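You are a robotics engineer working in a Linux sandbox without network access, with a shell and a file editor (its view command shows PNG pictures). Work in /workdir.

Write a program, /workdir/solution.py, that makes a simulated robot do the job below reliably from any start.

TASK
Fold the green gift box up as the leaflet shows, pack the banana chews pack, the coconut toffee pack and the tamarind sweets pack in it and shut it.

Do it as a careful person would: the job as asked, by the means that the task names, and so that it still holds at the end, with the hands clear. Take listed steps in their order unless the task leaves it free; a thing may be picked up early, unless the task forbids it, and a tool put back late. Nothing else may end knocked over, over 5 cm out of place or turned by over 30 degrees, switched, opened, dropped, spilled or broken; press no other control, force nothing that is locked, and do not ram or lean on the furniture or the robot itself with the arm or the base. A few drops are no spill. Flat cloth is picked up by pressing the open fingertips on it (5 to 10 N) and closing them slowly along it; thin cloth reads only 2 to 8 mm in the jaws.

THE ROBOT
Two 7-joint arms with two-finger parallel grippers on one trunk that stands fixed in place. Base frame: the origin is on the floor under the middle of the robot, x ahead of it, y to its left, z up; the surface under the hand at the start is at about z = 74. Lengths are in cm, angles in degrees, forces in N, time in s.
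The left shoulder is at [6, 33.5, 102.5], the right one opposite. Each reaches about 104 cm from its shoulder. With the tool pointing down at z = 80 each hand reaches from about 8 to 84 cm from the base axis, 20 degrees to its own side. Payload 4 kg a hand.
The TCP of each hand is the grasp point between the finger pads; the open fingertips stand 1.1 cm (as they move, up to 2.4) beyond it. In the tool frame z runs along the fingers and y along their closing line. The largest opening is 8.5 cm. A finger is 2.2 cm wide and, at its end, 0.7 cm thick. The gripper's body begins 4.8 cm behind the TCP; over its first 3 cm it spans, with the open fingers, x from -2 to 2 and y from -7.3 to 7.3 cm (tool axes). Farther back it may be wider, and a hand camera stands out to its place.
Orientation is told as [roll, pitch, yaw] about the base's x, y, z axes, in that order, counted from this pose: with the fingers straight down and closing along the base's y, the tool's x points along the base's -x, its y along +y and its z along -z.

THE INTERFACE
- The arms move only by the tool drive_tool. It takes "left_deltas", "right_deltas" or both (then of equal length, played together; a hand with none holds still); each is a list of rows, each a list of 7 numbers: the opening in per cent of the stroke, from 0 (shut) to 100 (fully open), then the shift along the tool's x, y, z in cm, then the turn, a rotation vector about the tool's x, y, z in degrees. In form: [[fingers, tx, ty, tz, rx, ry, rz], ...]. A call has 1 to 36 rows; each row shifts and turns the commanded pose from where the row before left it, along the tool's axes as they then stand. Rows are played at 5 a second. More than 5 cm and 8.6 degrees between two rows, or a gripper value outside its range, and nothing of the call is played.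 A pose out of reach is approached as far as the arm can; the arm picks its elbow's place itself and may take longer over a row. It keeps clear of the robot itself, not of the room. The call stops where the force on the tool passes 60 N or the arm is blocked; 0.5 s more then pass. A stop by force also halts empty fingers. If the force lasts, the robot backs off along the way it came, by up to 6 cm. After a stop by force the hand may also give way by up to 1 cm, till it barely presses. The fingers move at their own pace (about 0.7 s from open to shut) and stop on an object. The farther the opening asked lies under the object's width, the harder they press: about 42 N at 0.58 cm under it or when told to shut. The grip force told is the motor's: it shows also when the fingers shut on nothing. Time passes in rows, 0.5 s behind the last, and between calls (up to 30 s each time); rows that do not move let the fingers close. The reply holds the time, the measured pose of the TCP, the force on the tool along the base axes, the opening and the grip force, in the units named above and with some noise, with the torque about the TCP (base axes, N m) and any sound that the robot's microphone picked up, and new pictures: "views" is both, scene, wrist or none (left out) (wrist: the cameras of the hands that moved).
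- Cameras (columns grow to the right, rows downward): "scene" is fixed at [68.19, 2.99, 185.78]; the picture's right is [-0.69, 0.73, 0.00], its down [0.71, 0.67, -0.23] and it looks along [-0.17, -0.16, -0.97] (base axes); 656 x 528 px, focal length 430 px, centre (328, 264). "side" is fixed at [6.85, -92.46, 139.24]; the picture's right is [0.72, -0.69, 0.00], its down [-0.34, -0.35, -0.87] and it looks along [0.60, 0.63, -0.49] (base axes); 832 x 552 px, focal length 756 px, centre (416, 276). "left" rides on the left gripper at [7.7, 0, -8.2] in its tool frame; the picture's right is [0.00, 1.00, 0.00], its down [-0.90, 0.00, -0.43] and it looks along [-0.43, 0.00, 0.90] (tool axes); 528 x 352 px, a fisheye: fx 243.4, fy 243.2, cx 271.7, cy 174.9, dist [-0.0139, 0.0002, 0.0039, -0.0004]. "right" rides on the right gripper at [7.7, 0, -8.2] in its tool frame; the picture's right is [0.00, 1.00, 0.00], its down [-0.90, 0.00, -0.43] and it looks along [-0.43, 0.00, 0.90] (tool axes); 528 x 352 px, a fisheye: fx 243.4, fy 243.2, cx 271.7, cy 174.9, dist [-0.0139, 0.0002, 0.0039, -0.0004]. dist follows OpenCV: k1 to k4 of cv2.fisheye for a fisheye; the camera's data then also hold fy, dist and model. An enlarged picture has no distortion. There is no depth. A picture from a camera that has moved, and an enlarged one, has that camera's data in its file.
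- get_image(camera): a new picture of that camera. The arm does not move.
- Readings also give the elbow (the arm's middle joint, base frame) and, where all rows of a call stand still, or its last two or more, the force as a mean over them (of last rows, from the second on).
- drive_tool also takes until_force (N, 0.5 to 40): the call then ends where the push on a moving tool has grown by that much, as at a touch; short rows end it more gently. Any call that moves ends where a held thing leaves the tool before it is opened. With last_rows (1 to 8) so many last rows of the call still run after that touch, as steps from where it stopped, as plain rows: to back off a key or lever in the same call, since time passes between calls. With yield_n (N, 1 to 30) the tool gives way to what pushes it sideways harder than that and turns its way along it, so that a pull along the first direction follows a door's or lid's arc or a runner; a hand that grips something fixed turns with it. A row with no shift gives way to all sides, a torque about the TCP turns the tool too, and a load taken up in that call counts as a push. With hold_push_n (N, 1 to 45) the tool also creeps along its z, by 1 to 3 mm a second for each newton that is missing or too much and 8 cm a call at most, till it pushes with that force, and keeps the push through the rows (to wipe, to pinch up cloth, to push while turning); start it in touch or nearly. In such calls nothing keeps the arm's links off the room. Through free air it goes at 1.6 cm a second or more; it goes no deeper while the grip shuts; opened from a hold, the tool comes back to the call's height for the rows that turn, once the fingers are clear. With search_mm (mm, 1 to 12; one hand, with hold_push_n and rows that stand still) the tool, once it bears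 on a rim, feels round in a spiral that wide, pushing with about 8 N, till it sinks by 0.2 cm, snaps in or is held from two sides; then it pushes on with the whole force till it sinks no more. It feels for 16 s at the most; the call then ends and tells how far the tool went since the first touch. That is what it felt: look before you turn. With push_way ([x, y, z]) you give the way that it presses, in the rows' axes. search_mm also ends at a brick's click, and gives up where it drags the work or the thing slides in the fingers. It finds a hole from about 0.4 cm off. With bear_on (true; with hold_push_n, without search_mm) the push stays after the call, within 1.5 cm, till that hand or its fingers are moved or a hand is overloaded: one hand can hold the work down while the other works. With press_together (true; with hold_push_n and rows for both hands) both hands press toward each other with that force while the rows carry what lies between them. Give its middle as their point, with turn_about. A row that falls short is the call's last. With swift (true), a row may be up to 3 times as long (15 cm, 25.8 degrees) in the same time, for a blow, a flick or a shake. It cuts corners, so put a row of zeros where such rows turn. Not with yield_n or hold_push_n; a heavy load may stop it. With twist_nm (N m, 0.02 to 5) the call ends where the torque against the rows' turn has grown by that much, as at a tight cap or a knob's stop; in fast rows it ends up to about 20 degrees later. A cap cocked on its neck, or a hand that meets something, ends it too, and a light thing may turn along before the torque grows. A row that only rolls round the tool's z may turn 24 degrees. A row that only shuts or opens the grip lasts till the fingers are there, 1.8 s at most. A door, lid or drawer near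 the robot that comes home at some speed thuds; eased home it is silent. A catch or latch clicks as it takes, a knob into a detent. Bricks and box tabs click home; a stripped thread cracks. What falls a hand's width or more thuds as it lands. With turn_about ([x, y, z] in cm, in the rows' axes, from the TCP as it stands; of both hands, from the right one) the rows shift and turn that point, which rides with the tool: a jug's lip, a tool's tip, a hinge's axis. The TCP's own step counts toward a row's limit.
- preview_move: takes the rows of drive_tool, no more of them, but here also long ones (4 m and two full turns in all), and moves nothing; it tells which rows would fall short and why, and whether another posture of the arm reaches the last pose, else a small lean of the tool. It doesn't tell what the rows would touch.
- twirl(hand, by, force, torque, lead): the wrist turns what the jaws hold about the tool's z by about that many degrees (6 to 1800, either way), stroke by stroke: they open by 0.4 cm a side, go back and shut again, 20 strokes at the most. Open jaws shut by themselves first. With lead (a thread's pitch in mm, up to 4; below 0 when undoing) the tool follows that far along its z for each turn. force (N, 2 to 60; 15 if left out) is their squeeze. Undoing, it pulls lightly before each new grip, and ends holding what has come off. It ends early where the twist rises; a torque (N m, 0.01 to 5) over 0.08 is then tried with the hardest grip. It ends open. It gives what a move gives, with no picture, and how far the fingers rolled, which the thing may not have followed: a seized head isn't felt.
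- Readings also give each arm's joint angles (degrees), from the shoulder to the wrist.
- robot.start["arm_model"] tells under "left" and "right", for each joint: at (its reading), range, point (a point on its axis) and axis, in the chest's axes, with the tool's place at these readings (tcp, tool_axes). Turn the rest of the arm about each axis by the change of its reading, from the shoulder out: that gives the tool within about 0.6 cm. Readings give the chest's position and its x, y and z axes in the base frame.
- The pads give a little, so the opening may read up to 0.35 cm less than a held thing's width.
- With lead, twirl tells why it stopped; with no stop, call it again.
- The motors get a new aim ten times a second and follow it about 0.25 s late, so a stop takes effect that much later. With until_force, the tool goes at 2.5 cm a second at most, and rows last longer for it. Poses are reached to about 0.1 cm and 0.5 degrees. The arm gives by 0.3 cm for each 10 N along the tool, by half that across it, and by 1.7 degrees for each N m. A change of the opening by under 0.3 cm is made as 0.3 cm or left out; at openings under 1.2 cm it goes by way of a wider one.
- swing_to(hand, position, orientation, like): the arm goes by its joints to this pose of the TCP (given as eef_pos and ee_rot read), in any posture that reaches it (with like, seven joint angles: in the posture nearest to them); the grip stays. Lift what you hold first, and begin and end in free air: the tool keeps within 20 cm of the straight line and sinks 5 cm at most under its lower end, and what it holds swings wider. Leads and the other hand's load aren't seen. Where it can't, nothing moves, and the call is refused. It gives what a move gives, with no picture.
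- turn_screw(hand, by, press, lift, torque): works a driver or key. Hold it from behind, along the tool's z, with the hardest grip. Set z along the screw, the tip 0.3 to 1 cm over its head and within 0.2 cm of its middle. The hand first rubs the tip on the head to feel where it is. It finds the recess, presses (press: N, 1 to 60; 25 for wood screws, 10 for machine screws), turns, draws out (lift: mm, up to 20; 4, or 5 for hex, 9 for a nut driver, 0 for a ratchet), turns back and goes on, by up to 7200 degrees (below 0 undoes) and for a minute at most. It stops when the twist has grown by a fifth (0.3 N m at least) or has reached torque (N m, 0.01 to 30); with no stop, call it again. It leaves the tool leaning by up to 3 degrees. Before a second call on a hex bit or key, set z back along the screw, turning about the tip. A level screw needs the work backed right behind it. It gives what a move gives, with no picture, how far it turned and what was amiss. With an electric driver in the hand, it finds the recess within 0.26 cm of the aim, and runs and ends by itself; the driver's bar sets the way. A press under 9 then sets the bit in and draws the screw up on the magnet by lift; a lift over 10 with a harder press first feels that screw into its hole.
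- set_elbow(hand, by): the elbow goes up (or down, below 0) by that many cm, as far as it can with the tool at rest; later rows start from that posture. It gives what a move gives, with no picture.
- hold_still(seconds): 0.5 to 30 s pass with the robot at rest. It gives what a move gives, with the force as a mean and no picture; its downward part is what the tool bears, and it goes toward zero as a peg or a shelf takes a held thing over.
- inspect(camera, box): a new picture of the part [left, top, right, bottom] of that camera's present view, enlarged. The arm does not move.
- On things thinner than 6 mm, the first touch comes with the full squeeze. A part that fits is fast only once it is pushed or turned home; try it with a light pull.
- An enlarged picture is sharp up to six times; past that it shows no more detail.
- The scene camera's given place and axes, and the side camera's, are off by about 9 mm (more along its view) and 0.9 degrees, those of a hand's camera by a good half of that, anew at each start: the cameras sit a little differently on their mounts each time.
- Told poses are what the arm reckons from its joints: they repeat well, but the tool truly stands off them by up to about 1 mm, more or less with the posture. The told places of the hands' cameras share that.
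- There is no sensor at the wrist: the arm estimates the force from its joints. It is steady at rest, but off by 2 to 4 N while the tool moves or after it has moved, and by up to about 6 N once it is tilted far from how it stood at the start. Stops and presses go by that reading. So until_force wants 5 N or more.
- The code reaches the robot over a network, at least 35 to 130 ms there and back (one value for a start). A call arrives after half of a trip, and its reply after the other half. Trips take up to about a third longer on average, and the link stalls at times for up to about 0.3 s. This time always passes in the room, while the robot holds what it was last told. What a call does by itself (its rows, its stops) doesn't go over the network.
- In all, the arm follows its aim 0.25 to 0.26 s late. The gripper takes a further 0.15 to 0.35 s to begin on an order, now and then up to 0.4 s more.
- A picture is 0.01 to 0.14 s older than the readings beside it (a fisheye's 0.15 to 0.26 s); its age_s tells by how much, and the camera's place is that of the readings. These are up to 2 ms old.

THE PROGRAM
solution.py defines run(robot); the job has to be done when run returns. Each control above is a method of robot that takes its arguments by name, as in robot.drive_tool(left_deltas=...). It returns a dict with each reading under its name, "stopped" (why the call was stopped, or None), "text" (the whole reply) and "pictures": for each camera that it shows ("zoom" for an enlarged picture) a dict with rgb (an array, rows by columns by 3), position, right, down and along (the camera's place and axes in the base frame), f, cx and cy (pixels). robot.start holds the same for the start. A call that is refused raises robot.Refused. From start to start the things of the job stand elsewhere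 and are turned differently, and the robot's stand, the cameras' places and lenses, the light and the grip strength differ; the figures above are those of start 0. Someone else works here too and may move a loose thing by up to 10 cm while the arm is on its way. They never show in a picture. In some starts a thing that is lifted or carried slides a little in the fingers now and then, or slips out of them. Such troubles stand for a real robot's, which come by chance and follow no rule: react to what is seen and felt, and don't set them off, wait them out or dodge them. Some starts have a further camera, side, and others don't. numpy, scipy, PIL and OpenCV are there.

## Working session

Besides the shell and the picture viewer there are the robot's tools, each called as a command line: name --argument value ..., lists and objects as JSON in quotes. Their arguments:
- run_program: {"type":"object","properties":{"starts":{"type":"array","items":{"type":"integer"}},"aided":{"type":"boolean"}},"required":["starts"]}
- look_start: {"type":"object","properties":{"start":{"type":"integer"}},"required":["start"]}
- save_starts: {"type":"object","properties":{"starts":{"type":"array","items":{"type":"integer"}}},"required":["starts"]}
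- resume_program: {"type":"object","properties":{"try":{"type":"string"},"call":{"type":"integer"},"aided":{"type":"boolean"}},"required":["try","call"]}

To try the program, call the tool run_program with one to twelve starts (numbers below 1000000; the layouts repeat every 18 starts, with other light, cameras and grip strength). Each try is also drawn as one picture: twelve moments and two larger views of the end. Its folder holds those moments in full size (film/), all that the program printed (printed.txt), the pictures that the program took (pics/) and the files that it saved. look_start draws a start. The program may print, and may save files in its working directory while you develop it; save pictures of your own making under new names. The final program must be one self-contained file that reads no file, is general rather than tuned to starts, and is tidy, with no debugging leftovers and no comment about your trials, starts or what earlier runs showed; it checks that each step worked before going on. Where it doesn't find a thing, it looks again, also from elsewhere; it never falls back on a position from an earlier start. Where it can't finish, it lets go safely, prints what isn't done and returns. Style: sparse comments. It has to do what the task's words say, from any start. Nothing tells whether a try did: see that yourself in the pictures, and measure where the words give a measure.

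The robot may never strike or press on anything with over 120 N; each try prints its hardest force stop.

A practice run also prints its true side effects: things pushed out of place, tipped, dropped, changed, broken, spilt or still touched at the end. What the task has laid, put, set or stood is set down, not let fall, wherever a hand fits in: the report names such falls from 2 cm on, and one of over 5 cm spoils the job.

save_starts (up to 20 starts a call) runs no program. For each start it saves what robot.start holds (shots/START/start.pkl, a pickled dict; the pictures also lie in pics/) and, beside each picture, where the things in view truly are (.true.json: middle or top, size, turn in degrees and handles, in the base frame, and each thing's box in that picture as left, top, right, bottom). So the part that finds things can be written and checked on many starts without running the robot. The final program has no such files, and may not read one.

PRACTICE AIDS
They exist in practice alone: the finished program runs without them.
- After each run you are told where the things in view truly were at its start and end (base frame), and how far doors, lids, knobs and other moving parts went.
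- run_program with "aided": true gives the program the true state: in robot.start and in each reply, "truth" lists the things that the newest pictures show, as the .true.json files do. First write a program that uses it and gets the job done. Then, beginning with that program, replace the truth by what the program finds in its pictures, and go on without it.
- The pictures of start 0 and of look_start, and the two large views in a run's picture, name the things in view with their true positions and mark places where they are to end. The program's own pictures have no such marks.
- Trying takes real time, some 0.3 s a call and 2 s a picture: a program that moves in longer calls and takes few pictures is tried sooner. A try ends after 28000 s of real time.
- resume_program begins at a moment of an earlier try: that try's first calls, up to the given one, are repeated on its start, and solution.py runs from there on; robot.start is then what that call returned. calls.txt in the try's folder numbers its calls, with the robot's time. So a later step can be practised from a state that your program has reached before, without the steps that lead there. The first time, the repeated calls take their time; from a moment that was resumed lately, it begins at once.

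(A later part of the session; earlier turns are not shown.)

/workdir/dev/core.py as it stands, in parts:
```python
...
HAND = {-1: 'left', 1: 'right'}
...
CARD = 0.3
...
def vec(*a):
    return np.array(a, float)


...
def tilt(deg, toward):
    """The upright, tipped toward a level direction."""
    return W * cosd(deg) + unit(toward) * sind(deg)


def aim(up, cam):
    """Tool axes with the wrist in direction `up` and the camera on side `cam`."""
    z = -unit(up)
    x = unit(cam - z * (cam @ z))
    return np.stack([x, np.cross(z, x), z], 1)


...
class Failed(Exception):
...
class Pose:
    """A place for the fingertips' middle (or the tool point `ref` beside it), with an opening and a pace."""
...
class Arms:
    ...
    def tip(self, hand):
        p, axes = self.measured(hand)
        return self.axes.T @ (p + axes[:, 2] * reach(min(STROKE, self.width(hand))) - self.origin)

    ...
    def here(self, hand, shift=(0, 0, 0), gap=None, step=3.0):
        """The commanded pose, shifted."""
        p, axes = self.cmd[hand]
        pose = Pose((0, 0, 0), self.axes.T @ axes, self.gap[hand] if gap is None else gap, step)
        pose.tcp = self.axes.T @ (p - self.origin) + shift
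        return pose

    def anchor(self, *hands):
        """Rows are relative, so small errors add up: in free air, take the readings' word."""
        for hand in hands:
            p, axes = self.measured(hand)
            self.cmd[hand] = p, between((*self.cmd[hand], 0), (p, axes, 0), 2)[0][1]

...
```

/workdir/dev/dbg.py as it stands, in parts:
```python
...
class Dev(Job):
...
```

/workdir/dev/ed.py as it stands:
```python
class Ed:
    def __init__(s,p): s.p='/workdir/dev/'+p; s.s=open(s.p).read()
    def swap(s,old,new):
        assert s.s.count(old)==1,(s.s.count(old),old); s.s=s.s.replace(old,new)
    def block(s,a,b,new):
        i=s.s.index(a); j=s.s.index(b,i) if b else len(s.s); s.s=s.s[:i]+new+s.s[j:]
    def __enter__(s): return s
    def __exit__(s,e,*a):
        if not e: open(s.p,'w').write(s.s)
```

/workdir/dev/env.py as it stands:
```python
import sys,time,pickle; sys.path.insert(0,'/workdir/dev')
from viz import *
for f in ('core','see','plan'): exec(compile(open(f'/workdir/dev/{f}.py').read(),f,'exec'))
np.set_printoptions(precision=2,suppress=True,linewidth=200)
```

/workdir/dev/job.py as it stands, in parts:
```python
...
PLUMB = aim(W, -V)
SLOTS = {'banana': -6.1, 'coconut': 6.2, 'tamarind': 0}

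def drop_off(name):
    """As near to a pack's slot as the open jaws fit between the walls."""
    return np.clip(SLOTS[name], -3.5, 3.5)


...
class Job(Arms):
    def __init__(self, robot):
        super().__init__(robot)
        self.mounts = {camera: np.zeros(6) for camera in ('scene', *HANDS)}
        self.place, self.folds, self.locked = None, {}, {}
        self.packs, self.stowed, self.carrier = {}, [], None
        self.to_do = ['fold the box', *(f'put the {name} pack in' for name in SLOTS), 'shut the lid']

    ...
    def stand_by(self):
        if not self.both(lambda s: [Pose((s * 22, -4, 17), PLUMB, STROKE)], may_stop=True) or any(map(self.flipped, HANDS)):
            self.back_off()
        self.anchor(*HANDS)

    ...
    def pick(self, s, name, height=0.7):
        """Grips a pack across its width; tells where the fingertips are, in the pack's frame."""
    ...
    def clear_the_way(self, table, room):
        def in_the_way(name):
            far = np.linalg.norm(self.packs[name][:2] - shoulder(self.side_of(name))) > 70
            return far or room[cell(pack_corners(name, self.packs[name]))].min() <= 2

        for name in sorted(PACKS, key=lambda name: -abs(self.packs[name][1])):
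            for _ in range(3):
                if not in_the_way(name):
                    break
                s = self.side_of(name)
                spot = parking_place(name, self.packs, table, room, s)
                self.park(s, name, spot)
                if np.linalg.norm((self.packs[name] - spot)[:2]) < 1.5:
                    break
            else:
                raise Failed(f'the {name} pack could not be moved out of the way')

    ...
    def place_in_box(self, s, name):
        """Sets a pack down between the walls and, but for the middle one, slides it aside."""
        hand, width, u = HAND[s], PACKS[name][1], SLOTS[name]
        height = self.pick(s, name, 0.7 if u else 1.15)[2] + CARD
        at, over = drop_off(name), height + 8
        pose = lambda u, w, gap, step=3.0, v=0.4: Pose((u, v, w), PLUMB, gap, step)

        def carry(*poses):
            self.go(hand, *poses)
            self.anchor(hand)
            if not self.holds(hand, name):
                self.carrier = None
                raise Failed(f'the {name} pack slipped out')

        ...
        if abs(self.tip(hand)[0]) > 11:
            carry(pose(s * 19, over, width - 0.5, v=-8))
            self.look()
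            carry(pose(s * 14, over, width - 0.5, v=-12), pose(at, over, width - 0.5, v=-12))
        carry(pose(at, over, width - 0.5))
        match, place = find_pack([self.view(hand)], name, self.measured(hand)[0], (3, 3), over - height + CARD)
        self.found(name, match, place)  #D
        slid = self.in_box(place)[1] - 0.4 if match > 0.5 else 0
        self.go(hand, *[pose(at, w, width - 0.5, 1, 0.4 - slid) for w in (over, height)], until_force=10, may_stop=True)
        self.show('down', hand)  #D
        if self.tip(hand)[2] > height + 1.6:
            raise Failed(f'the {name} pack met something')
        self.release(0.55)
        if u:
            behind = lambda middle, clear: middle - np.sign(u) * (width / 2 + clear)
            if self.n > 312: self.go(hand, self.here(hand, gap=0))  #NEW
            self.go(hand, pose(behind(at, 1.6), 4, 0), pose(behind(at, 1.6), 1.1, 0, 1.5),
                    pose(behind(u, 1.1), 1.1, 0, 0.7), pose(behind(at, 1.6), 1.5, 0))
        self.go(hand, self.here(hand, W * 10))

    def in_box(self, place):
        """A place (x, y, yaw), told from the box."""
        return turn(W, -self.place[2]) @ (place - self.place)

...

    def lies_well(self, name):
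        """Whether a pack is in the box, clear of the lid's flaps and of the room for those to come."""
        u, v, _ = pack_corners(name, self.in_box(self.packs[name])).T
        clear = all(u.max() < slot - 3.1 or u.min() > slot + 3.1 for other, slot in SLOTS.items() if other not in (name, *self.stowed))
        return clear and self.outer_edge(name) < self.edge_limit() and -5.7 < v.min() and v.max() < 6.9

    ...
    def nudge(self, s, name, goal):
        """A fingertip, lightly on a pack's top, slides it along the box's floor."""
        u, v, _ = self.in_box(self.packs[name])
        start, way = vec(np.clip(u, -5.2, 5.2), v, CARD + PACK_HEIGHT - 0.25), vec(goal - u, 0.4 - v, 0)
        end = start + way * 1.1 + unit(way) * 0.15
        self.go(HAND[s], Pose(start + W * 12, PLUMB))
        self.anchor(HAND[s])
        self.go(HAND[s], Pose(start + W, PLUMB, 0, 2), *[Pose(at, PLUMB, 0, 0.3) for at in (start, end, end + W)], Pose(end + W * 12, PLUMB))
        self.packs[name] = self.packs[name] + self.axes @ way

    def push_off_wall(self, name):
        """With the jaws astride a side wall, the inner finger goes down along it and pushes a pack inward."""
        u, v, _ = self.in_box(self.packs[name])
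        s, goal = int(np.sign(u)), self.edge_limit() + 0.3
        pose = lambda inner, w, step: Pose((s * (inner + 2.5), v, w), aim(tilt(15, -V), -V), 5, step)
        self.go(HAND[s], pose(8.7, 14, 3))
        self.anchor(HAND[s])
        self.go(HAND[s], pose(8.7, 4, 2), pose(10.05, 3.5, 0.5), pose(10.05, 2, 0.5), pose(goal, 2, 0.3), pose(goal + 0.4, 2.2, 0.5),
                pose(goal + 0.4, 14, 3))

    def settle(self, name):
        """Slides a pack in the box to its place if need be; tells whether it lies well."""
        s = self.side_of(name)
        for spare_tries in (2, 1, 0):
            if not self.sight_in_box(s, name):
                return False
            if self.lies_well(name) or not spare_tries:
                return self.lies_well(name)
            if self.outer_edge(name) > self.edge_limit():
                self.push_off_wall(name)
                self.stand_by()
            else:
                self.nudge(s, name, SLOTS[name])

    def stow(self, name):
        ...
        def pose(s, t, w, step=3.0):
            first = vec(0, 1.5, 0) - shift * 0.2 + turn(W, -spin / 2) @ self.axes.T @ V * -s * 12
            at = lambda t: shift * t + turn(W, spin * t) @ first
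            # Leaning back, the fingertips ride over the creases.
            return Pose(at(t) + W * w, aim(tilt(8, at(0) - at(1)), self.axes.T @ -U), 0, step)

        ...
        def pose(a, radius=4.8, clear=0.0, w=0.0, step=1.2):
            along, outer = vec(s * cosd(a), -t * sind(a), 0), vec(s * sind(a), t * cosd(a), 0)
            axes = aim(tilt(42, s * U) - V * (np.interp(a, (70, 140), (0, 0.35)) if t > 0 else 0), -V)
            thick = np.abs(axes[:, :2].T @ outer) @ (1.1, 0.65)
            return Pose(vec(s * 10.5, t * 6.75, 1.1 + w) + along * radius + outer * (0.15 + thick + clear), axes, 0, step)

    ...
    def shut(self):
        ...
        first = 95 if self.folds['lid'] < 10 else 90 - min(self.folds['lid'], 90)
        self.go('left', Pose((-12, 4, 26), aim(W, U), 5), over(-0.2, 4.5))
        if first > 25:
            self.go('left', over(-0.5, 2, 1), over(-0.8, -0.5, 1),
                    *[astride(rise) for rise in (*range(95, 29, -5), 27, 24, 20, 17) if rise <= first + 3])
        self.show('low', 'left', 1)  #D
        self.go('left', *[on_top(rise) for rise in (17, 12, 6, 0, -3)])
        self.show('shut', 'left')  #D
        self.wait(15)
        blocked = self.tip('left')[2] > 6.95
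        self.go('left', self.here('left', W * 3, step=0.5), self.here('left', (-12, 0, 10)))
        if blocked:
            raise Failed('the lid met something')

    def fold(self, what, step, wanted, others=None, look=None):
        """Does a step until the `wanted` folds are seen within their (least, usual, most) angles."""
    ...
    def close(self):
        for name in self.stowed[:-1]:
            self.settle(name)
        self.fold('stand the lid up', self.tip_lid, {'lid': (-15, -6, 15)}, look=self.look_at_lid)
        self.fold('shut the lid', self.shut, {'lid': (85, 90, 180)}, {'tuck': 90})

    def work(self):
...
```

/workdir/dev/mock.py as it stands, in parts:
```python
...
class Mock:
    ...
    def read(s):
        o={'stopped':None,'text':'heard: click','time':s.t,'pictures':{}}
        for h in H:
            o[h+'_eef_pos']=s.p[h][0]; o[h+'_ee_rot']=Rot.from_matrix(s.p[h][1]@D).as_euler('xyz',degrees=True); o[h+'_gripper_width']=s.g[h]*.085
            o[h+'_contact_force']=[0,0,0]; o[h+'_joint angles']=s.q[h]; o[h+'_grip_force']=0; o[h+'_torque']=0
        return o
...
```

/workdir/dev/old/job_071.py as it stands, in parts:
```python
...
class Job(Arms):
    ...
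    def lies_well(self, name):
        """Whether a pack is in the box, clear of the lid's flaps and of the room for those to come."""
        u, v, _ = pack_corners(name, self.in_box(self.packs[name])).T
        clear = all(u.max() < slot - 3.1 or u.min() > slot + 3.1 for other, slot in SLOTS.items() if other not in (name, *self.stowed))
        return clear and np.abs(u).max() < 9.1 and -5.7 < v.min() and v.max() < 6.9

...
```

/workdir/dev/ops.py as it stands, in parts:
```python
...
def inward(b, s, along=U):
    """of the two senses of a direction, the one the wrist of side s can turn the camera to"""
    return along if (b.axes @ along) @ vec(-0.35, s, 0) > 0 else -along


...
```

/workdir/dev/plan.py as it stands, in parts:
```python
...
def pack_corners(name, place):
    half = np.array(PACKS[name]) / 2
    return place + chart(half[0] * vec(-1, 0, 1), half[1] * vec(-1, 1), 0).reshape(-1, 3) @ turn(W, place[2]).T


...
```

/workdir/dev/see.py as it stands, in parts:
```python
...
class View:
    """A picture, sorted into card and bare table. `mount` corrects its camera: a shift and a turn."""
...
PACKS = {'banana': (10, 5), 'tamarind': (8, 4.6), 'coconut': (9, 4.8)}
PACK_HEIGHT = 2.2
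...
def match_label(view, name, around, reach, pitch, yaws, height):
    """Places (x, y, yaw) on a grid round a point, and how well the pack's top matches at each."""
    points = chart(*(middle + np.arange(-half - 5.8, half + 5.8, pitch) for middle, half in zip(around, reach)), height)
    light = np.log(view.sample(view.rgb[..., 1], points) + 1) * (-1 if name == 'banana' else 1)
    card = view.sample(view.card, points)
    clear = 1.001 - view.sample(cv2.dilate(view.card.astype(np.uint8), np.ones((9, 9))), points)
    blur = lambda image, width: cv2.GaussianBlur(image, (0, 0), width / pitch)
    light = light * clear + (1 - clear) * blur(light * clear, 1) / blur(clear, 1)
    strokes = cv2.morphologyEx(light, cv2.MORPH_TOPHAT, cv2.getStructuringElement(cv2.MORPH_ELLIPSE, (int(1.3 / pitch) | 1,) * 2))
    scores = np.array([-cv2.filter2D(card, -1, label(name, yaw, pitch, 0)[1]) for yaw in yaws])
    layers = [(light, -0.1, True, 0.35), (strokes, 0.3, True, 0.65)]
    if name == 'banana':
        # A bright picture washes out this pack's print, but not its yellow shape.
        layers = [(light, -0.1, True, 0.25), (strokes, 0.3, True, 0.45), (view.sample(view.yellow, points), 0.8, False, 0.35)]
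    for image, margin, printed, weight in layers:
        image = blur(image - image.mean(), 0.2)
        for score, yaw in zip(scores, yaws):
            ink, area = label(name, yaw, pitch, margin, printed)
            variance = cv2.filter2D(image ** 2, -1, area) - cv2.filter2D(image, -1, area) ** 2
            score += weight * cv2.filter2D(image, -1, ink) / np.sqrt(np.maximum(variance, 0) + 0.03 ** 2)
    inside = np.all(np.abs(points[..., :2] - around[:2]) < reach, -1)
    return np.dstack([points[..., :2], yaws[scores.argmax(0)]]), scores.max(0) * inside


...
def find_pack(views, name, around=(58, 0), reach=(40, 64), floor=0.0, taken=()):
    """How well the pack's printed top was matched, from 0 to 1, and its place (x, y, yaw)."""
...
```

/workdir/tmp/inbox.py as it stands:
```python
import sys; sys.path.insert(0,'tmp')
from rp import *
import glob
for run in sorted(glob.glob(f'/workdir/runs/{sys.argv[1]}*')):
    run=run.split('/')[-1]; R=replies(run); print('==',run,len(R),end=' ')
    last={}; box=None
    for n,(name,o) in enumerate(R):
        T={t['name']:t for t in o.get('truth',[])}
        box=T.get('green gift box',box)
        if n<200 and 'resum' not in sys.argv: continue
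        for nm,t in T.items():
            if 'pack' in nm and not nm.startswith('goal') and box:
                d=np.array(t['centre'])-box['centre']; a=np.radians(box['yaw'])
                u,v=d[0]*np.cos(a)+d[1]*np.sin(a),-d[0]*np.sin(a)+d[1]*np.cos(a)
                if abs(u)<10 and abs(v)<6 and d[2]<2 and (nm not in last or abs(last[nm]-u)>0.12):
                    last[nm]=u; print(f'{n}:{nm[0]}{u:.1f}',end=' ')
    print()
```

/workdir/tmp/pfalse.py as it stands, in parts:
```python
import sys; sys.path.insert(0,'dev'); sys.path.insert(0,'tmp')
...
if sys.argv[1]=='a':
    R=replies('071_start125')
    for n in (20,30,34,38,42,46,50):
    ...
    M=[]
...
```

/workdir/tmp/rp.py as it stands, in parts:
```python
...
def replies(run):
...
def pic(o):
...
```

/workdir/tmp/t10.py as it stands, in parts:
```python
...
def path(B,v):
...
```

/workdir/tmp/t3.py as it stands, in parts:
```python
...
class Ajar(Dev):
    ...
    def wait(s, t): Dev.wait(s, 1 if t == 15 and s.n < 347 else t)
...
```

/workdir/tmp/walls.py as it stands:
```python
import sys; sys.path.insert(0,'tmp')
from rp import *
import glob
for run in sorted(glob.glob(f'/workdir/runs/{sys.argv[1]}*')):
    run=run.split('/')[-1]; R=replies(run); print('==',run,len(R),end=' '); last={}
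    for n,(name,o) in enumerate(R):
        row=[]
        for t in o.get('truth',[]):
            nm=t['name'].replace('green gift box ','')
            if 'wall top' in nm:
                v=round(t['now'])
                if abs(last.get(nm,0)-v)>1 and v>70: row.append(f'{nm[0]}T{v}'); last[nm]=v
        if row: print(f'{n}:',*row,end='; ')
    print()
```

```bash
cd /workdir; cp dev/job.py dev/old/job_073_pushoff.py; cp dev/old/job_071.py dev/job.py; python3 - <<'E'
import sys; sys.path.insert(0,'dev')
from ed import Ed
with Ed('job.py') as e:
    e.swap("SLOTS = {'banana': -6.1, 'coconut': 6.2, 'tamarind': 0}","SLOTS = {'banana': -5.8, 'coconut': 6, 'tamarind': 0.2}")
    e.swap("""        hand, width, u = HAND[s], PACKS[name][1], SLOTS[name]
        height = self.pick(s, name, 0.7 if u else 1.15)[2] + CARD
        at, over = drop_off(name), height + 8
""","""        hand, width, u, at = HAND[s], PACKS[name][1], SLOTS[name], drop_off(name)
        height = self.pick(s, name, 0.7 if at != u else 1.25)[2] + CARD
        # Only the thin ends of the fingers fit between two packs.
        over, low = height + 8, height if at != u else height + 0.25
""")
    e.swap("for w in (over, height)], until_force","for w in (over, low)], until_force")
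    e.swap("""        if u:
            behind = lambda middle, clear: middle - np.sign(u) * (width / 2 + clear)
            self.go(hand, *[pose(behind(at, 1.6), 4, 0)] * 2, pose(behind(at, 1.6), 1.1, 0, 1.5),
""","""        if at != u:
            behind = lambda middle, clear: middle - np.sign(u) * (width / 2 + clear)
            self.go(hand, self.here(hand, gap=0))
            self.go(hand, pose(behind(at, 1.6), 4, 0), pose(behind(at, 1.6), 1.1, 0, 1.5),
""")
    e.swap("clear = all(u.max() < slot - 3.1 or u.min() > slot + 3.1","clear = all(u.max() < slot - 3 or u.min() > slot + 3")
    e.swap("np.abs(u).max() < 9.1","np.abs(u).max() < 8.85")
    e.swap("CARD + PACK_HEIGHT - 0.25","CARD + PACK_HEIGHT - 0.35")
    e.swap("""        self.wait(15)
        self.go('left', self.here('left', W * 3, step=0.5)""","""        self.wait(15)
        self.lid_went_down = self.tip('left')[2] < 6.95
        self.go('left', self.here('left', W * 3, step=0.5)""")
    e.swap("self.packs, self.stowed, self.carrier = {}, [], None","self.packs, self.stowed, self.carrier = {}, [], None\n        self.lid_went_down = False")
    e.swap("""        self.fold('shut the lid', self.shut, {'lid': (85, 90, 180)}, {'tuck': 90})
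""","""        for _ in range(3):
            self.fold('shut the lid', self.shut, {'lid': (85, 90, 180)}, {'tuck': 90}, self.look_at_lid)
            if self.lid_went_down:
                return
        raise Failed('the lid met something')
""")
E
cat > tmp/x2.py <<'E'
RESUME=('071_start124',347)
_go=Dev.go
def go(s,hand,*poses,**k):
    if s.n<347 and len(poses)==1 and poses[0].gap==0 and s.gap[hand]>5 and s.n>260 and s.n<300: return True
    return _go(s,hand,*poses,**k)
Dev.go=go
_lw=Dev.lies_well
Dev.lies_well=lambda s,name: s.n<347 or _lw(s,name)
E
dev/mk "$(cat tmp/x2.py)"
```

```text
(no output)
```

resume_program --try "071_start124" --call 347 --aided true

```text
start 124: the program ran to its end; ended at 968 s after 22 calls; force stops 0; side effects: none; picture: runs/074_start124/film.png
truly, at the start (base frame, cm): green gift box middle [52.9, -4.0, 74.1], turned -69.0 degrees; banana chews pack middle [44.2, 39.0, 75.1], turned -81.0 degrees; green gift box inside top [53.2, -3.9, 74.3], turned -69.0 degrees; coconut toffee pack middle [56.3, 27.6, 75.1], turned 3.0 degrees; tamarind sweets pack middle [40.9, -32.8, 75.1], turned -10.0 degrees; green gift box front wall middle [43.6, -7.5, 74.1], turned to 0.0 degrees (shut 90.0, open 0.0); green gift box right front ear middle [48.6, -20.1, 74.1], turned to -0.0 degrees (shut 90.0, open 0.0); green gift box left inner wall middle [45.3, 15.8, 74.1], turned to 0.0 degrees (shut 90.0, open 0.0); green gift box left wall top middle [46.6, 12.5, 74.1], turned to 0.0 degrees (shut 90.0, open 0.0); green gift box right outer wall middle [57.9, -17.2, 74.1], turned to 0.0 degrees (shut 90.0, open 0.0); green gift box right wall top middle [59.2, -20.5, 74.1], turned to 0.0 degrees (shut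 90.0, open 0.0); green gift box left outer wall middle [47.8, 9.2, 74.1], turned to 0.0 degrees (shut 90.0, open 0.0); green gift box left back ear middle [57.2, 12.1, 74.1], turned to 0.0 degrees (shut 90.0, open 0.0); green gift box right inner wall middle [60.4, -23.8, 74.1], turned to 0.0 degrees (shut 90.0, open 0.0); green gift box left front ear middle [38.9, 5.1, 74.1], turned to -0.0 degrees (shut 90.0, open 0.0); green gift box back wall middle [62.1, -0.5, 74.1], turned to -0.0 degrees (shut 90.0, open 0.0)
truly, at the end (base frame, cm): green gift box middle [50.5, 10.8, 74.1], turned -90.0 degrees; banana chews pack middle [50.8, 17.3, 75.4], turned 0.0 degrees; coconut toffee pack middle [51.4, 4.5, 75.4], turned 0.0 degrees; tamarind sweets pack middle [51.2, 10.9, 75.4], turned 1.0 degrees; green gift box right wall top middle [50.5, 0.2, 80.7], turned to 85.5 degrees (shut 90.0, open 0.0); green gift box left wall top middle [50.4, 21.3, 80.6], turned to 90.9 degrees (shut 90.0, open 0.0); green gift box right lid wing middle [50.0, 1.1, 79.7], turned to 91.7 degrees (shut 90.0, open 0.0); green gift box left lid wing middle [49.9, 20.3, 79.7], turned to 94.5 degrees (shut 90.0, open 0.0); green gift box right outer wall middle [50.5, -0.1, 77.4], turned to 89.6 degrees (shut 90.0, open 0.0); green gift box left outer wall middle [50.4, 21.6, 77.4], turned to 89.6 degrees (shut 90.0, open 0.0); green gift box right inner wall middle [50.5, 0.6, 77.5], turned to 93.9 degrees (shut 90.0, open 0.0); green gift box left inner wall middle [50.4, 20.9, 77.4], turned to 88.4 degrees (shut 90.0, open 0.0); green gift box lid middle [50.6, 10.8, 82.1], turned to 76.1 degrees (shut 90.0, open 0.0); green gift box tuck flap middle [44.2, 10.7, 80.6], turned to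 100.5 degrees (shut 90.0, open 0.0); green gift box front wall middle [43.8, 10.7, 77.4], turned to 89.9 degrees (shut 90.0, open 0.0); green gift box back wall middle [57.0, 10.8, 77.4], turned to 91.2 degrees (shut 90.0, open 0.0)
truly, parts that move: green gift box front wall turns from 90 (shut) to 0 (open) degrees: 0 at the start, 0 to 90.4 on the way, 89.9 at the end; green gift box right front ear turns from 90 (shut) to 0 (open) degrees: -0 at the start, -0 to 89.6 on the way, 89.6 at the end; green gift box left inner wall turns from 90 (shut) to 0 (open) degrees: 0 at the start, 0 to 88.4 on the way, 88.4 at the end; green gift box left wall top turns from 90 (shut) to 0 (open) degrees: 0 at the start, 0 to 91.2 on the way, 90.9 at the end; green gift box right outer wall turns from 90 (shut) to 0 (open) degrees: 0 at the start, 0 to 89.6 on the way, 89.6 at the end; green gift box right wall top turns from 90 (shut) to 0 (open) degrees: 0 at the start, 0 to 85.7 on the way, 85.5 at the end; green gift box left outer wall turns from 90 (shut) to 0 (open) degrees: 0 at the start, 0 to 89.6 on the way, 89.6 at the end; green gift box left back ear turns from 90 (shut) to 0 (open) degrees: 0 at the start, 0 to 0 on the way, 0 at the end
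```

```bash
cd /workdir; cat runs/074*/log.txt | cut -c1-150
```

```text
resumed 347 880.3 880.3
#352 LOOK t916 [52.1 10.8 -89.5] q1.00 box[0.0 -0.0 -0.4] LID77/76 TK91/100
NOT DONE shut the lid
#354 low: l[-0.0 -6.2 13.9] F[-1 1 1] g5.05[18 30 -16 96 10 55 52] box[0.0 -0.0 -0.3] 
#355 shut: l[0.1 -4.5 7.3] F[-2 3 13] g7.30 box[0.0 -1.6 -0.2] 
   #357>> stopped in row 4 (left hand): the held thing left the tool; the commanded pose is now the measured one
#363 LOOK t955 [50.4 10.8 -89.5] q1.00 box[-0.0 0.1 -0.3] LID77/76 TK92/100
NOT DONE shut the lid
eback (most recent call last):
  File "solution.py", line 1399, in run
    try: job.work()
         ~~~~~~~~^^
  File "solution.py", line 1321, in work
    self.close()
    ~~~~~~~~~~^^
  File "solution.py", line 1307, in close
    self.fold('shut the lid', self.shut, {'lid': (85, 90, 180)}, {'tuck': 90}, self.look_at_lid)
    ~~~~~~~~~^^^^^^^^^^^^^^^^^^^^^^^^^^^^^^^^^^^^^^^^^^^^^^^^^^^^^^^^^^^^^^^^^^^^^^^^^^^^^^^^^^^
  File "solution.py", line 1386, in fold
    log(f'#{s.n} STEP', what); Job.fold(s, what, *a, **k)
                               ~~~~~~~~^^^^^^^^^^^^^^^^^^
  File "solution.py", line 1274, in fold
    raise Failed(f'could not {what}')
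<run_path>.Failed: could not shut the lid

#364 FAILED: l[-22.0 -4.1 17.0] F[0 -0 1] g8.40[-29 26 -40 105 20 56 160] r[22.0 -4.0 17.0] F[-2 1 0] g8.51[5 32 -35 94 20 61 134] box[-0.0 0.1 -0.3] 
```

```bash
cd /workdir; python3 - <<'E'
import sys; sys.path.insert(0,'dev')
from ed import Ed
with Ed('job.py') as e:
    e.swap("SLOTS = {'banana': -5.8, 'coconut': 6, 'tamarind': 0.2}","SLOTS = {'banana': -5.8, 'coconut': 6, 'tamarind': 0.2}\nWITHIN_WINGS = 8.8")
    e.swap("    def lies_well(self, name):",'''    def under_wing(self, name):
        return np.abs(pack_corners(name, self.in_box(self.packs[name]))[:, 0]).max() > WITHIN_WINGS

    def lies_well(self, name):''')
    e.swap("np.abs(u).max() < 8.85","not self.under_wing(name)")
    e.swap("""    def settle(self, name):""",'''    def push_off_wall(self, name):
        """With the jaws astride a side wall, the inner finger goes down beside it and pushes a pack inward."""
        u, v, _ = self.in_box(self.packs[name])
        s = int(np.sign(u))
        pose = lambda inner, w, step: Pose((s * (inner + 3), v, w), aim(tilt(10, -V), -V), 6, step)
        self.go(HAND[s], pose(9, 14, 3))
        self.anchor(HAND[s])
        self.go(HAND[s], pose(9, 4, 2), pose(9.85, 3.2, 0.4), pose(9.85, 2.05, 0.4), pose(8.7, 2.05, 0.3), pose(9, 3, 0.5), pose(9, 14, 3))
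        self.stand_by()

    def settle(self, name):''')
    e.swap("""            self.nudge(s, name, SLOTS[name])
""","""            if self.under_wing(name):
                self.push_off_wall(name)
            else:
                self.nudge(s, name, SLOTS[name])
""")
E
sed -i 's/347/326/g' tmp/x2.py; cat >> tmp/x2.py <<'E'
def tip_lid(s): raise Exception('end')
Dev.tip_lid=tip_lid
E
dev/mk "$(cat tmp/x2.py)"
```

```text
(no output)
```

resume_program --try "071_start124" --call 326 --aided true

```text
start 124: the program ran to its end; ended at 876 s after 20 calls; force stops 0; side effects: none; picture: runs/075_start124/film.png
truly, at the start (base frame, cm): green gift box middle [52.9, -4.0, 74.1], turned -69.0 degrees; banana chews pack middle [44.2, 39.0, 75.1], turned -81.0 degrees; green gift box inside top [53.2, -3.9, 74.3], turned -69.0 degrees; coconut toffee pack middle [56.3, 27.6, 75.1], turned 3.0 degrees; tamarind sweets pack middle [40.9, -32.8, 75.1], turned -10.0 degrees; green gift box front wall middle [43.6, -7.5, 74.1], turned to 0.0 degrees (shut 90.0, open 0.0); green gift box right front ear middle [48.6, -20.1, 74.1], turned to -0.0 degrees (shut 90.0, open 0.0); green gift box left inner wall middle [45.3, 15.8, 74.1], turned to 0.0 degrees (shut 90.0, open 0.0); green gift box left wall top middle [46.6, 12.5, 74.1], turned to 0.0 degrees (shut 90.0, open 0.0); green gift box right outer wall middle [57.9, -17.2, 74.1], turned to 0.0 degrees (shut 90.0, open 0.0); green gift box right wall top middle [59.2, -20.5, 74.1], turned to 0.0 degrees (shut 90.0, open 0.0); green gift box left outer wall middle [47.8, 9.2, 74.1], turned to 0.0 degrees (shut 90.0, open 0.0); green gift box left back ear middle [57.2, 12.1, 74.1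], turned to 0.0 degrees (shut 90.0, open 0.0); green gift box right inner wall middle [60.4, -23.8, 74.1], turned to 0.0 degrees (shut 90.0, open 0.0); green gift box left front ear middle [38.9, 5.1, 74.1], turned to -0.0 degrees (shut 90.0, open 0.0); green gift box back wall middle [62.1, -0.5, 74.1], turned to -0.0 degrees (shut 90.0, open 0.0)
truly, at the end (base frame, cm): green gift box middle [54.1, 10.8, 74.1], turned -89.0 degrees; banana chews pack middle [54.4, 16.5, 75.4], turned 0.0 degrees; green gift box inside top [54.5, 10.9, 74.3], turned -89.0 degrees; coconut toffee pack middle [54.9, 4.6, 75.4], turned 0.0 degrees; tamarind sweets pack middle [54.7, 11.0, 75.4], turned 1.0 degrees; green gift box right lid wing middle [61.7, 1.3, 87.7], turned to 91.8 degrees (shut 90.0, open 0.0); green gift box left lid wing middle [61.5, 20.5, 87.6], turned to 94.4 degrees (shut 90.0, open 0.0); green gift box tuck flap middle [64.5, 11.0, 94.0], turned to 76.3 degrees (shut 90.0, open 0.0); green gift box right wall top middle [54.2, 0.3, 80.7], turned to 85.7 degrees (shut 90.0, open 0.0); green gift box left wall top middle [53.9, 21.4, 80.7], turned to 89.2 degrees (shut 90.0, open 0.0); green gift box right outer wall middle [54.2, 0.0, 77.4], turned to 89.6 degrees (shut 90.0, open 0.0); green gift box left outer wall middle [53.9, 21.7, 77.4], turned to 89.6 degrees (shut 90.0, open 0.0); green gift box right inner wall middle [54.2, 0.7, 77.5], turned to 93.6 degrees (shut 90.0, open 0.0); green gift box left inner wall middle [53.9, 21.0, 77.5], turned to 90.2 degrees (shut 90.0, open 0.0); green gift box lid middle [63.7, 11.0, 86.4], turned to -28.5 degrees (shut 90.0, open 0.0); green gift box front wall middle [47.5, 10.8, 77.4], turned to 90.3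 degrees (shut 90.0, open 0.0)
truly, parts that move: green gift box front wall turns from 90 (shut) to 0 (open) degrees: 0 at the start, 0 to 90.4 on the way, 90.3 at the end; green gift box right front ear turns from 90 (shut) to 0 (open) degrees: -0 at the start, -0 to 89.6 on the way, 89.6 at the end; green gift box left inner wall turns from 90 (shut) to 0 (open) degrees: 0 at the start, 0 to 90.2 on the way, 90.2 at the end; green gift box left wall top turns from 90 (shut) to 0 (open) degrees: 0 at the start, 0 to 91.2 on the way, 89.2 at the end; green gift box right outer wall turns from 90 (shut) to 0 (open) degrees: 0 at the start, 0 to 89.6 on the way, 89.6 at the end; green gift box right wall top turns from 90 (shut) to 0 (open) degrees: 0 at the start, 0 to 85.7 on the way, 85.7 at the end; green gift box left outer wall turns from 90 (shut) to 0 (open) degrees: 0 at the start, 0 to 89.6 on the way, 89.6 at the end; green gift box left back ear turns from 90 (shut) to 0 (open) degrees: 0 at the start, 0 to 0 on the way, 0 at the end
```

```bash
cd /workdir; head -20 runs/075*/log.txt | cut -c1-150; python3 tmp/inbox.py 075; python3 tmp/walls.py 075
```

```text
resumed 326 None 816.0
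#326 LOOK t816 [54.1 10.9 -89.2] q0.93 box[0.1 -0.0 0.0] LID-26
#326 banana 0.79 [54.4 17.4 1.0] err[0.0 -0.1 0.0]
   in box [-6.5  0.4 90.2]
#335 LOOK t858 [54.1 10.9 -89.2] q0.95 box[0.1 -0.0 -0.0] LID-26/-28
#335 banana 0.49 [54.4 16.5 0.0] err[0.0 0.0 0.0]
   in box [-5.6  0.4 89.2]
#341 LOOK t865 [54.1 10.9 -89.2] q0.93 box[0.1 -0.0 0.0] LID-26/-28
#341 coconut 0.73 [54.9 4.8 -1.0] err[0.0 0.2 -1.0]
   in box [ 6.2  0.8 88.2]
#341 STEP stand the lid up
.work()
         ~~~~~~~~^^
  File "solution.py", line 1338, in work
    self.close()
    ~~~~~~~~~~^^
  File "solution.py", line 1322, in close
    self.fold('stand the lid up', self.tip_lid, {'lid': (-15, -6, 15)}, look=self.look_at_lid)
    ~~~~~~~~~^^^^^^^^^^^^^^^^^^^^^^^^^^^^^^^^^^^^^^^^^^^^^^^^^^^^^^^^^^^^^^^^^^^^^^^^^^^^^^^^^
  File "solution.py", line 1403, in fold
== 075_start124 347 266:b-3.5 268:b-6.1 289:c3.4 291:c6.1 312:t-0.1 313:b-6.7 328:b-5.7 
== 075_start124 347 157: lT80; 158: lT93; 203: rT89; 233: lT91; 241: rT87; 328: lT89; 
```

```bash
cd /workdir; grep -E "^3(2[0-9]|3[0-7]) " runs/075*/calls.txt | tr '\n' ';'; python3 - <<'E'
import sys; sys.path.insert(0,'tmp')
from rp import *
R=replies('075_start124')
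print([(n,R[n][0]) for n in range(320,342)])
E
python3 tmp/rp.py 075_start124:322,331,337
```

```text
320 810.1 s get_image;321 813.6 s drive_tool;322 813.7 s get_image;323 815.7 s drive_tool;324 815.8 s inspect;325 815.9 s get_image;326 816.0 s get_image;327 847.4 s drive_tool;328 852.4 s drive_tool;329 853.7 s drive_tool;330 855.7 s drive_tool;331 855.8 s get_image;332 857.8 s drive_tool;333 857.9 s inspect;334 858.0 s get_image;335 858.1 s get_image;336 862.5 s drive_tool;337 862.5 s get_image;[(320, 'get_image'), (321, 'drive_tool'), (322, 'get_image'), (323, 'drive_tool'), (324, 'inspect'), (325, 'get_image'), (326, 'get_image'), (327, 'drive_tool'), (328, 'drive_tool'), (329, 'drive_tool'), (330, 'drive_tool'), (331, 'get_image'), (332, 'drive_tool'), (333, 'inspect'), (334, 'get_image'), (335, 'get_image'), (336, 'drive_tool'), (337, 'get_image'), (338, 'drive_tool'), (339, 'inspect'), (340, 'get_image'), (341, 'get_image')]
```

View /workdir/tmp/m.png

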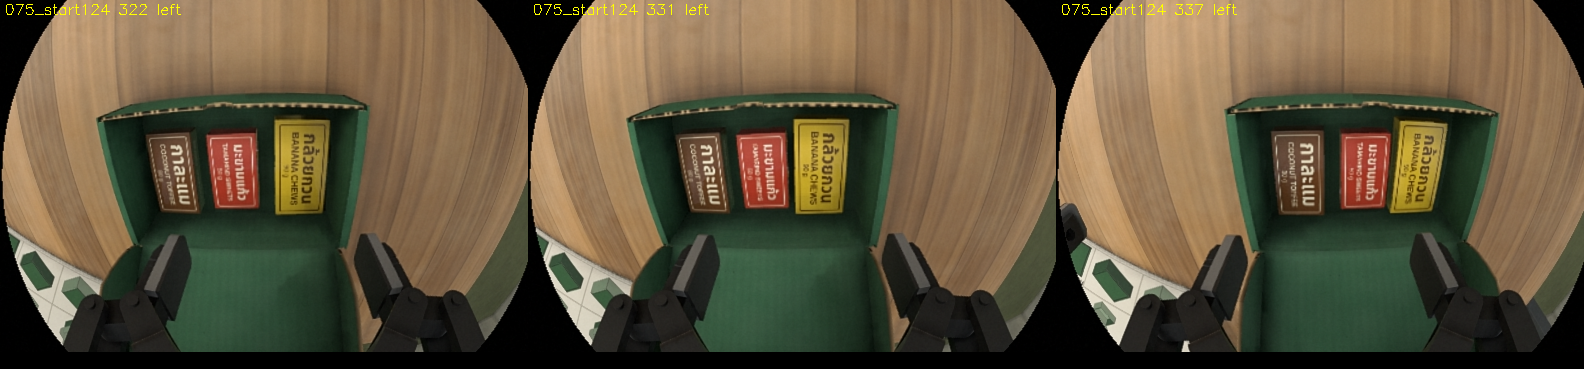

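```bash
cd /workdir; cat > tmp/p3.py <<'E'
import sys; sys.path.insert(0,'dev'); sys.path.insert(0,'tmp')
from env import *
from rp import replies,pic
src=open('dev/see.py').read()
C=[]
for run,ns in (('075_start124',(322,331,337)),('073_start124',(331,340,346,355)),('071_start125',(30,34,46))):
    R=replies(run)
    for n in ns: C.append((run,n,pic(R[n][1])[1]))
for m in ('0.3','0','-0.1'):
    exec(src.replace("(strokes, 0.3, True, 0.45)",f"(strokes, {m}, True, 0.45)"))
    print(m,[(n,round(float(r[0]),2),r[1][:2].round(1).tolist()) for run,n,c in C for r in [find_pack([View(c,np.zeros(6))],'banana',*((vec(35,38,0),(14,14)) if '125' in run else (vec(54,11,0),(6,10),CARD)))]])
for name in ('coconut','tamarind'): print(name,[(n,round(float(r[0]),2),r[1][:2].round(1).tolist()) for run,n,c in C[:7] for r in [find_pack([View(c,np.zeros(6))],name,vec(54,11,0),(6,10),CARD)]])
E
python3 tmp/p3.py
```

```text
0.3 [(322, 0.78, [55.2, 17.5]), (331, 0.55, [55.1, 16.5]), (337, 0.61, [55.2, 16.7]), (331, 0.63, [55.3, 16.8]), (340, 0.63, [55.4, 16.0]), (346, 0.62, [55.4, 16.1]), (355, 0.63, [55.4, 16.2]), (30, 0.55, [35.1, 37.8]), (34, 0.57, [35.2, 37.8]), (46, 0.6, [35.2, 37.9])]
0 [(322, 0.77, [55.1, 17.5]), (331, 0.72, [55.1, 16.5]), (337, 0.72, [55.1, 16.7]), (331, 0.75, [55.2, 16.7]), (340, 0.76, [55.4, 15.9]), (346, 0.74, [55.3, 16.0]), (355, 0.76, [55.3, 16.1]), (30, 0.64, [35.1, 37.8]), (34, 0.65, [35.1, 37.9]), (46, 0.68, [35.2, 38.0])]
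-0.1 [(322, 0.77, [55.1, 17.5]), (331, 0.75, [55.1, 16.4]), (337, 0.74, [55.1, 16.7]), (331, 0.77, [55.2, 16.7]), (340, 0.78, [55.4, 15.9]), (346, 0.76, [55.4, 16.0]), (355, 0.78, [55.3, 16.1]), (30, 0.64, [35.0, 37.9]), (34, 0.66, [35.0, 37.9]), (46, 0.68, [35.2, 38.0])]
coconut [(322, 0.73, [55.9, 4.4]), (331, 0.74, [55.8, 4.4]), (337, 0.7, [55.8, 4.6]), (331, 0.72, [55.9, 4.2]), (340, 0.74, [55.9, 4.4]), (346, 0.71, [55.8, 4.5]), (355, 0.71, [55.7, 5.4])]
tamarind [(322, 0.79, [55.5, 10.8]), (331, 0.78, [55.4, 10.8]), (337, 0.81, [55.4, 11.0]), (331, 0.79, [55.5, 10.8]), (340, 0.76, [55.6, 10.8]), (346, 0.78, [55.5, 10.9]), (355, 0.79, [55.4, 11.0])]
```

```bash
cd /workdir; sed -i 's/(strokes, 0.3, True, 0.45)/(strokes, -0.1, True, 0.45)/' dev/see.py
(OMP_NUM_THREADS=1 timeout 560 python3 tmp/pev.py banana '(1,1.2)' > tmp/o1 &
(OMP_NUM_THREADS=1 timeout 280 python3 tmp/pfalse.py a | tail -2; OMP_NUM_THREADS=1 timeout 280 python3 tmp/pfalse.py b) > tmp/o2; wait); cat tmp/o1; echo; cat tmp/o2; dev/mk; python3 dev/mock.py | tail -5 | cut -c1-160; cp dev/job.py dev/old/job_076.py
```

```text
1 banana near 30 match [0.73 0.77 0.83 0.87] err [0.46 0.85 0.96] yaw 1.0 []
1 banana box 30 match [0.7  0.72 0.75 0.8 ] err [0.43 0.82 0.98] yaw 1.0 []
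1 banana survey 14 match [0.54 0.61 0.77 0.81] err [0.48 0.79 1.13] yaw 1.0 []
1 banana scene 14 match [0.   0.46 0.73 0.85] err [ 1.41  2.05 99.  ] yaw 99.0 ['art124:0.00/99.0', 'tart34:0.44/1.6']
1.2 banana near 30 match [0.57 0.7  0.82 0.87] err [0.46 0.87 0.98] yaw 1.0 []
1.2 banana box 30 match [0.69 0.72 0.75 0.8 ] err [0.44 0.82 0.98] yaw 1.0 []
1.2 banana survey 14 match [0.   0.52 0.73 0.81] err [ 0.5   1.05 99.  ] yaw 99.0 ['art125:0.00/99.0']

near [0.42 0.4  0.38 0.35 0.33 0.33 0.31 0.   0.   0.   0.   0.  ]
survey [0.39 0.33 0.33 0.32 0.31 0.3  0.3  0.26 0.   0.   0.   0.  ]
scene [0.42 0.42 0.41 0.4  0.39 0.38 0.36 0.35 0.35 0.35 0.3  0.29]
 562s stand: [-41  35 -63 105  35  62 146] [  5  32 -36  95  21  60 132]
 579s stand: [-10  14 -59 107  35  54 116] [  2  45 -41  53  18  84 147]
 592s low:
 595s shut:
 618s stand: left j7=158 [  3  10 -41 108  28  51 122] [  1  45 -44  53  20  84 146]
```

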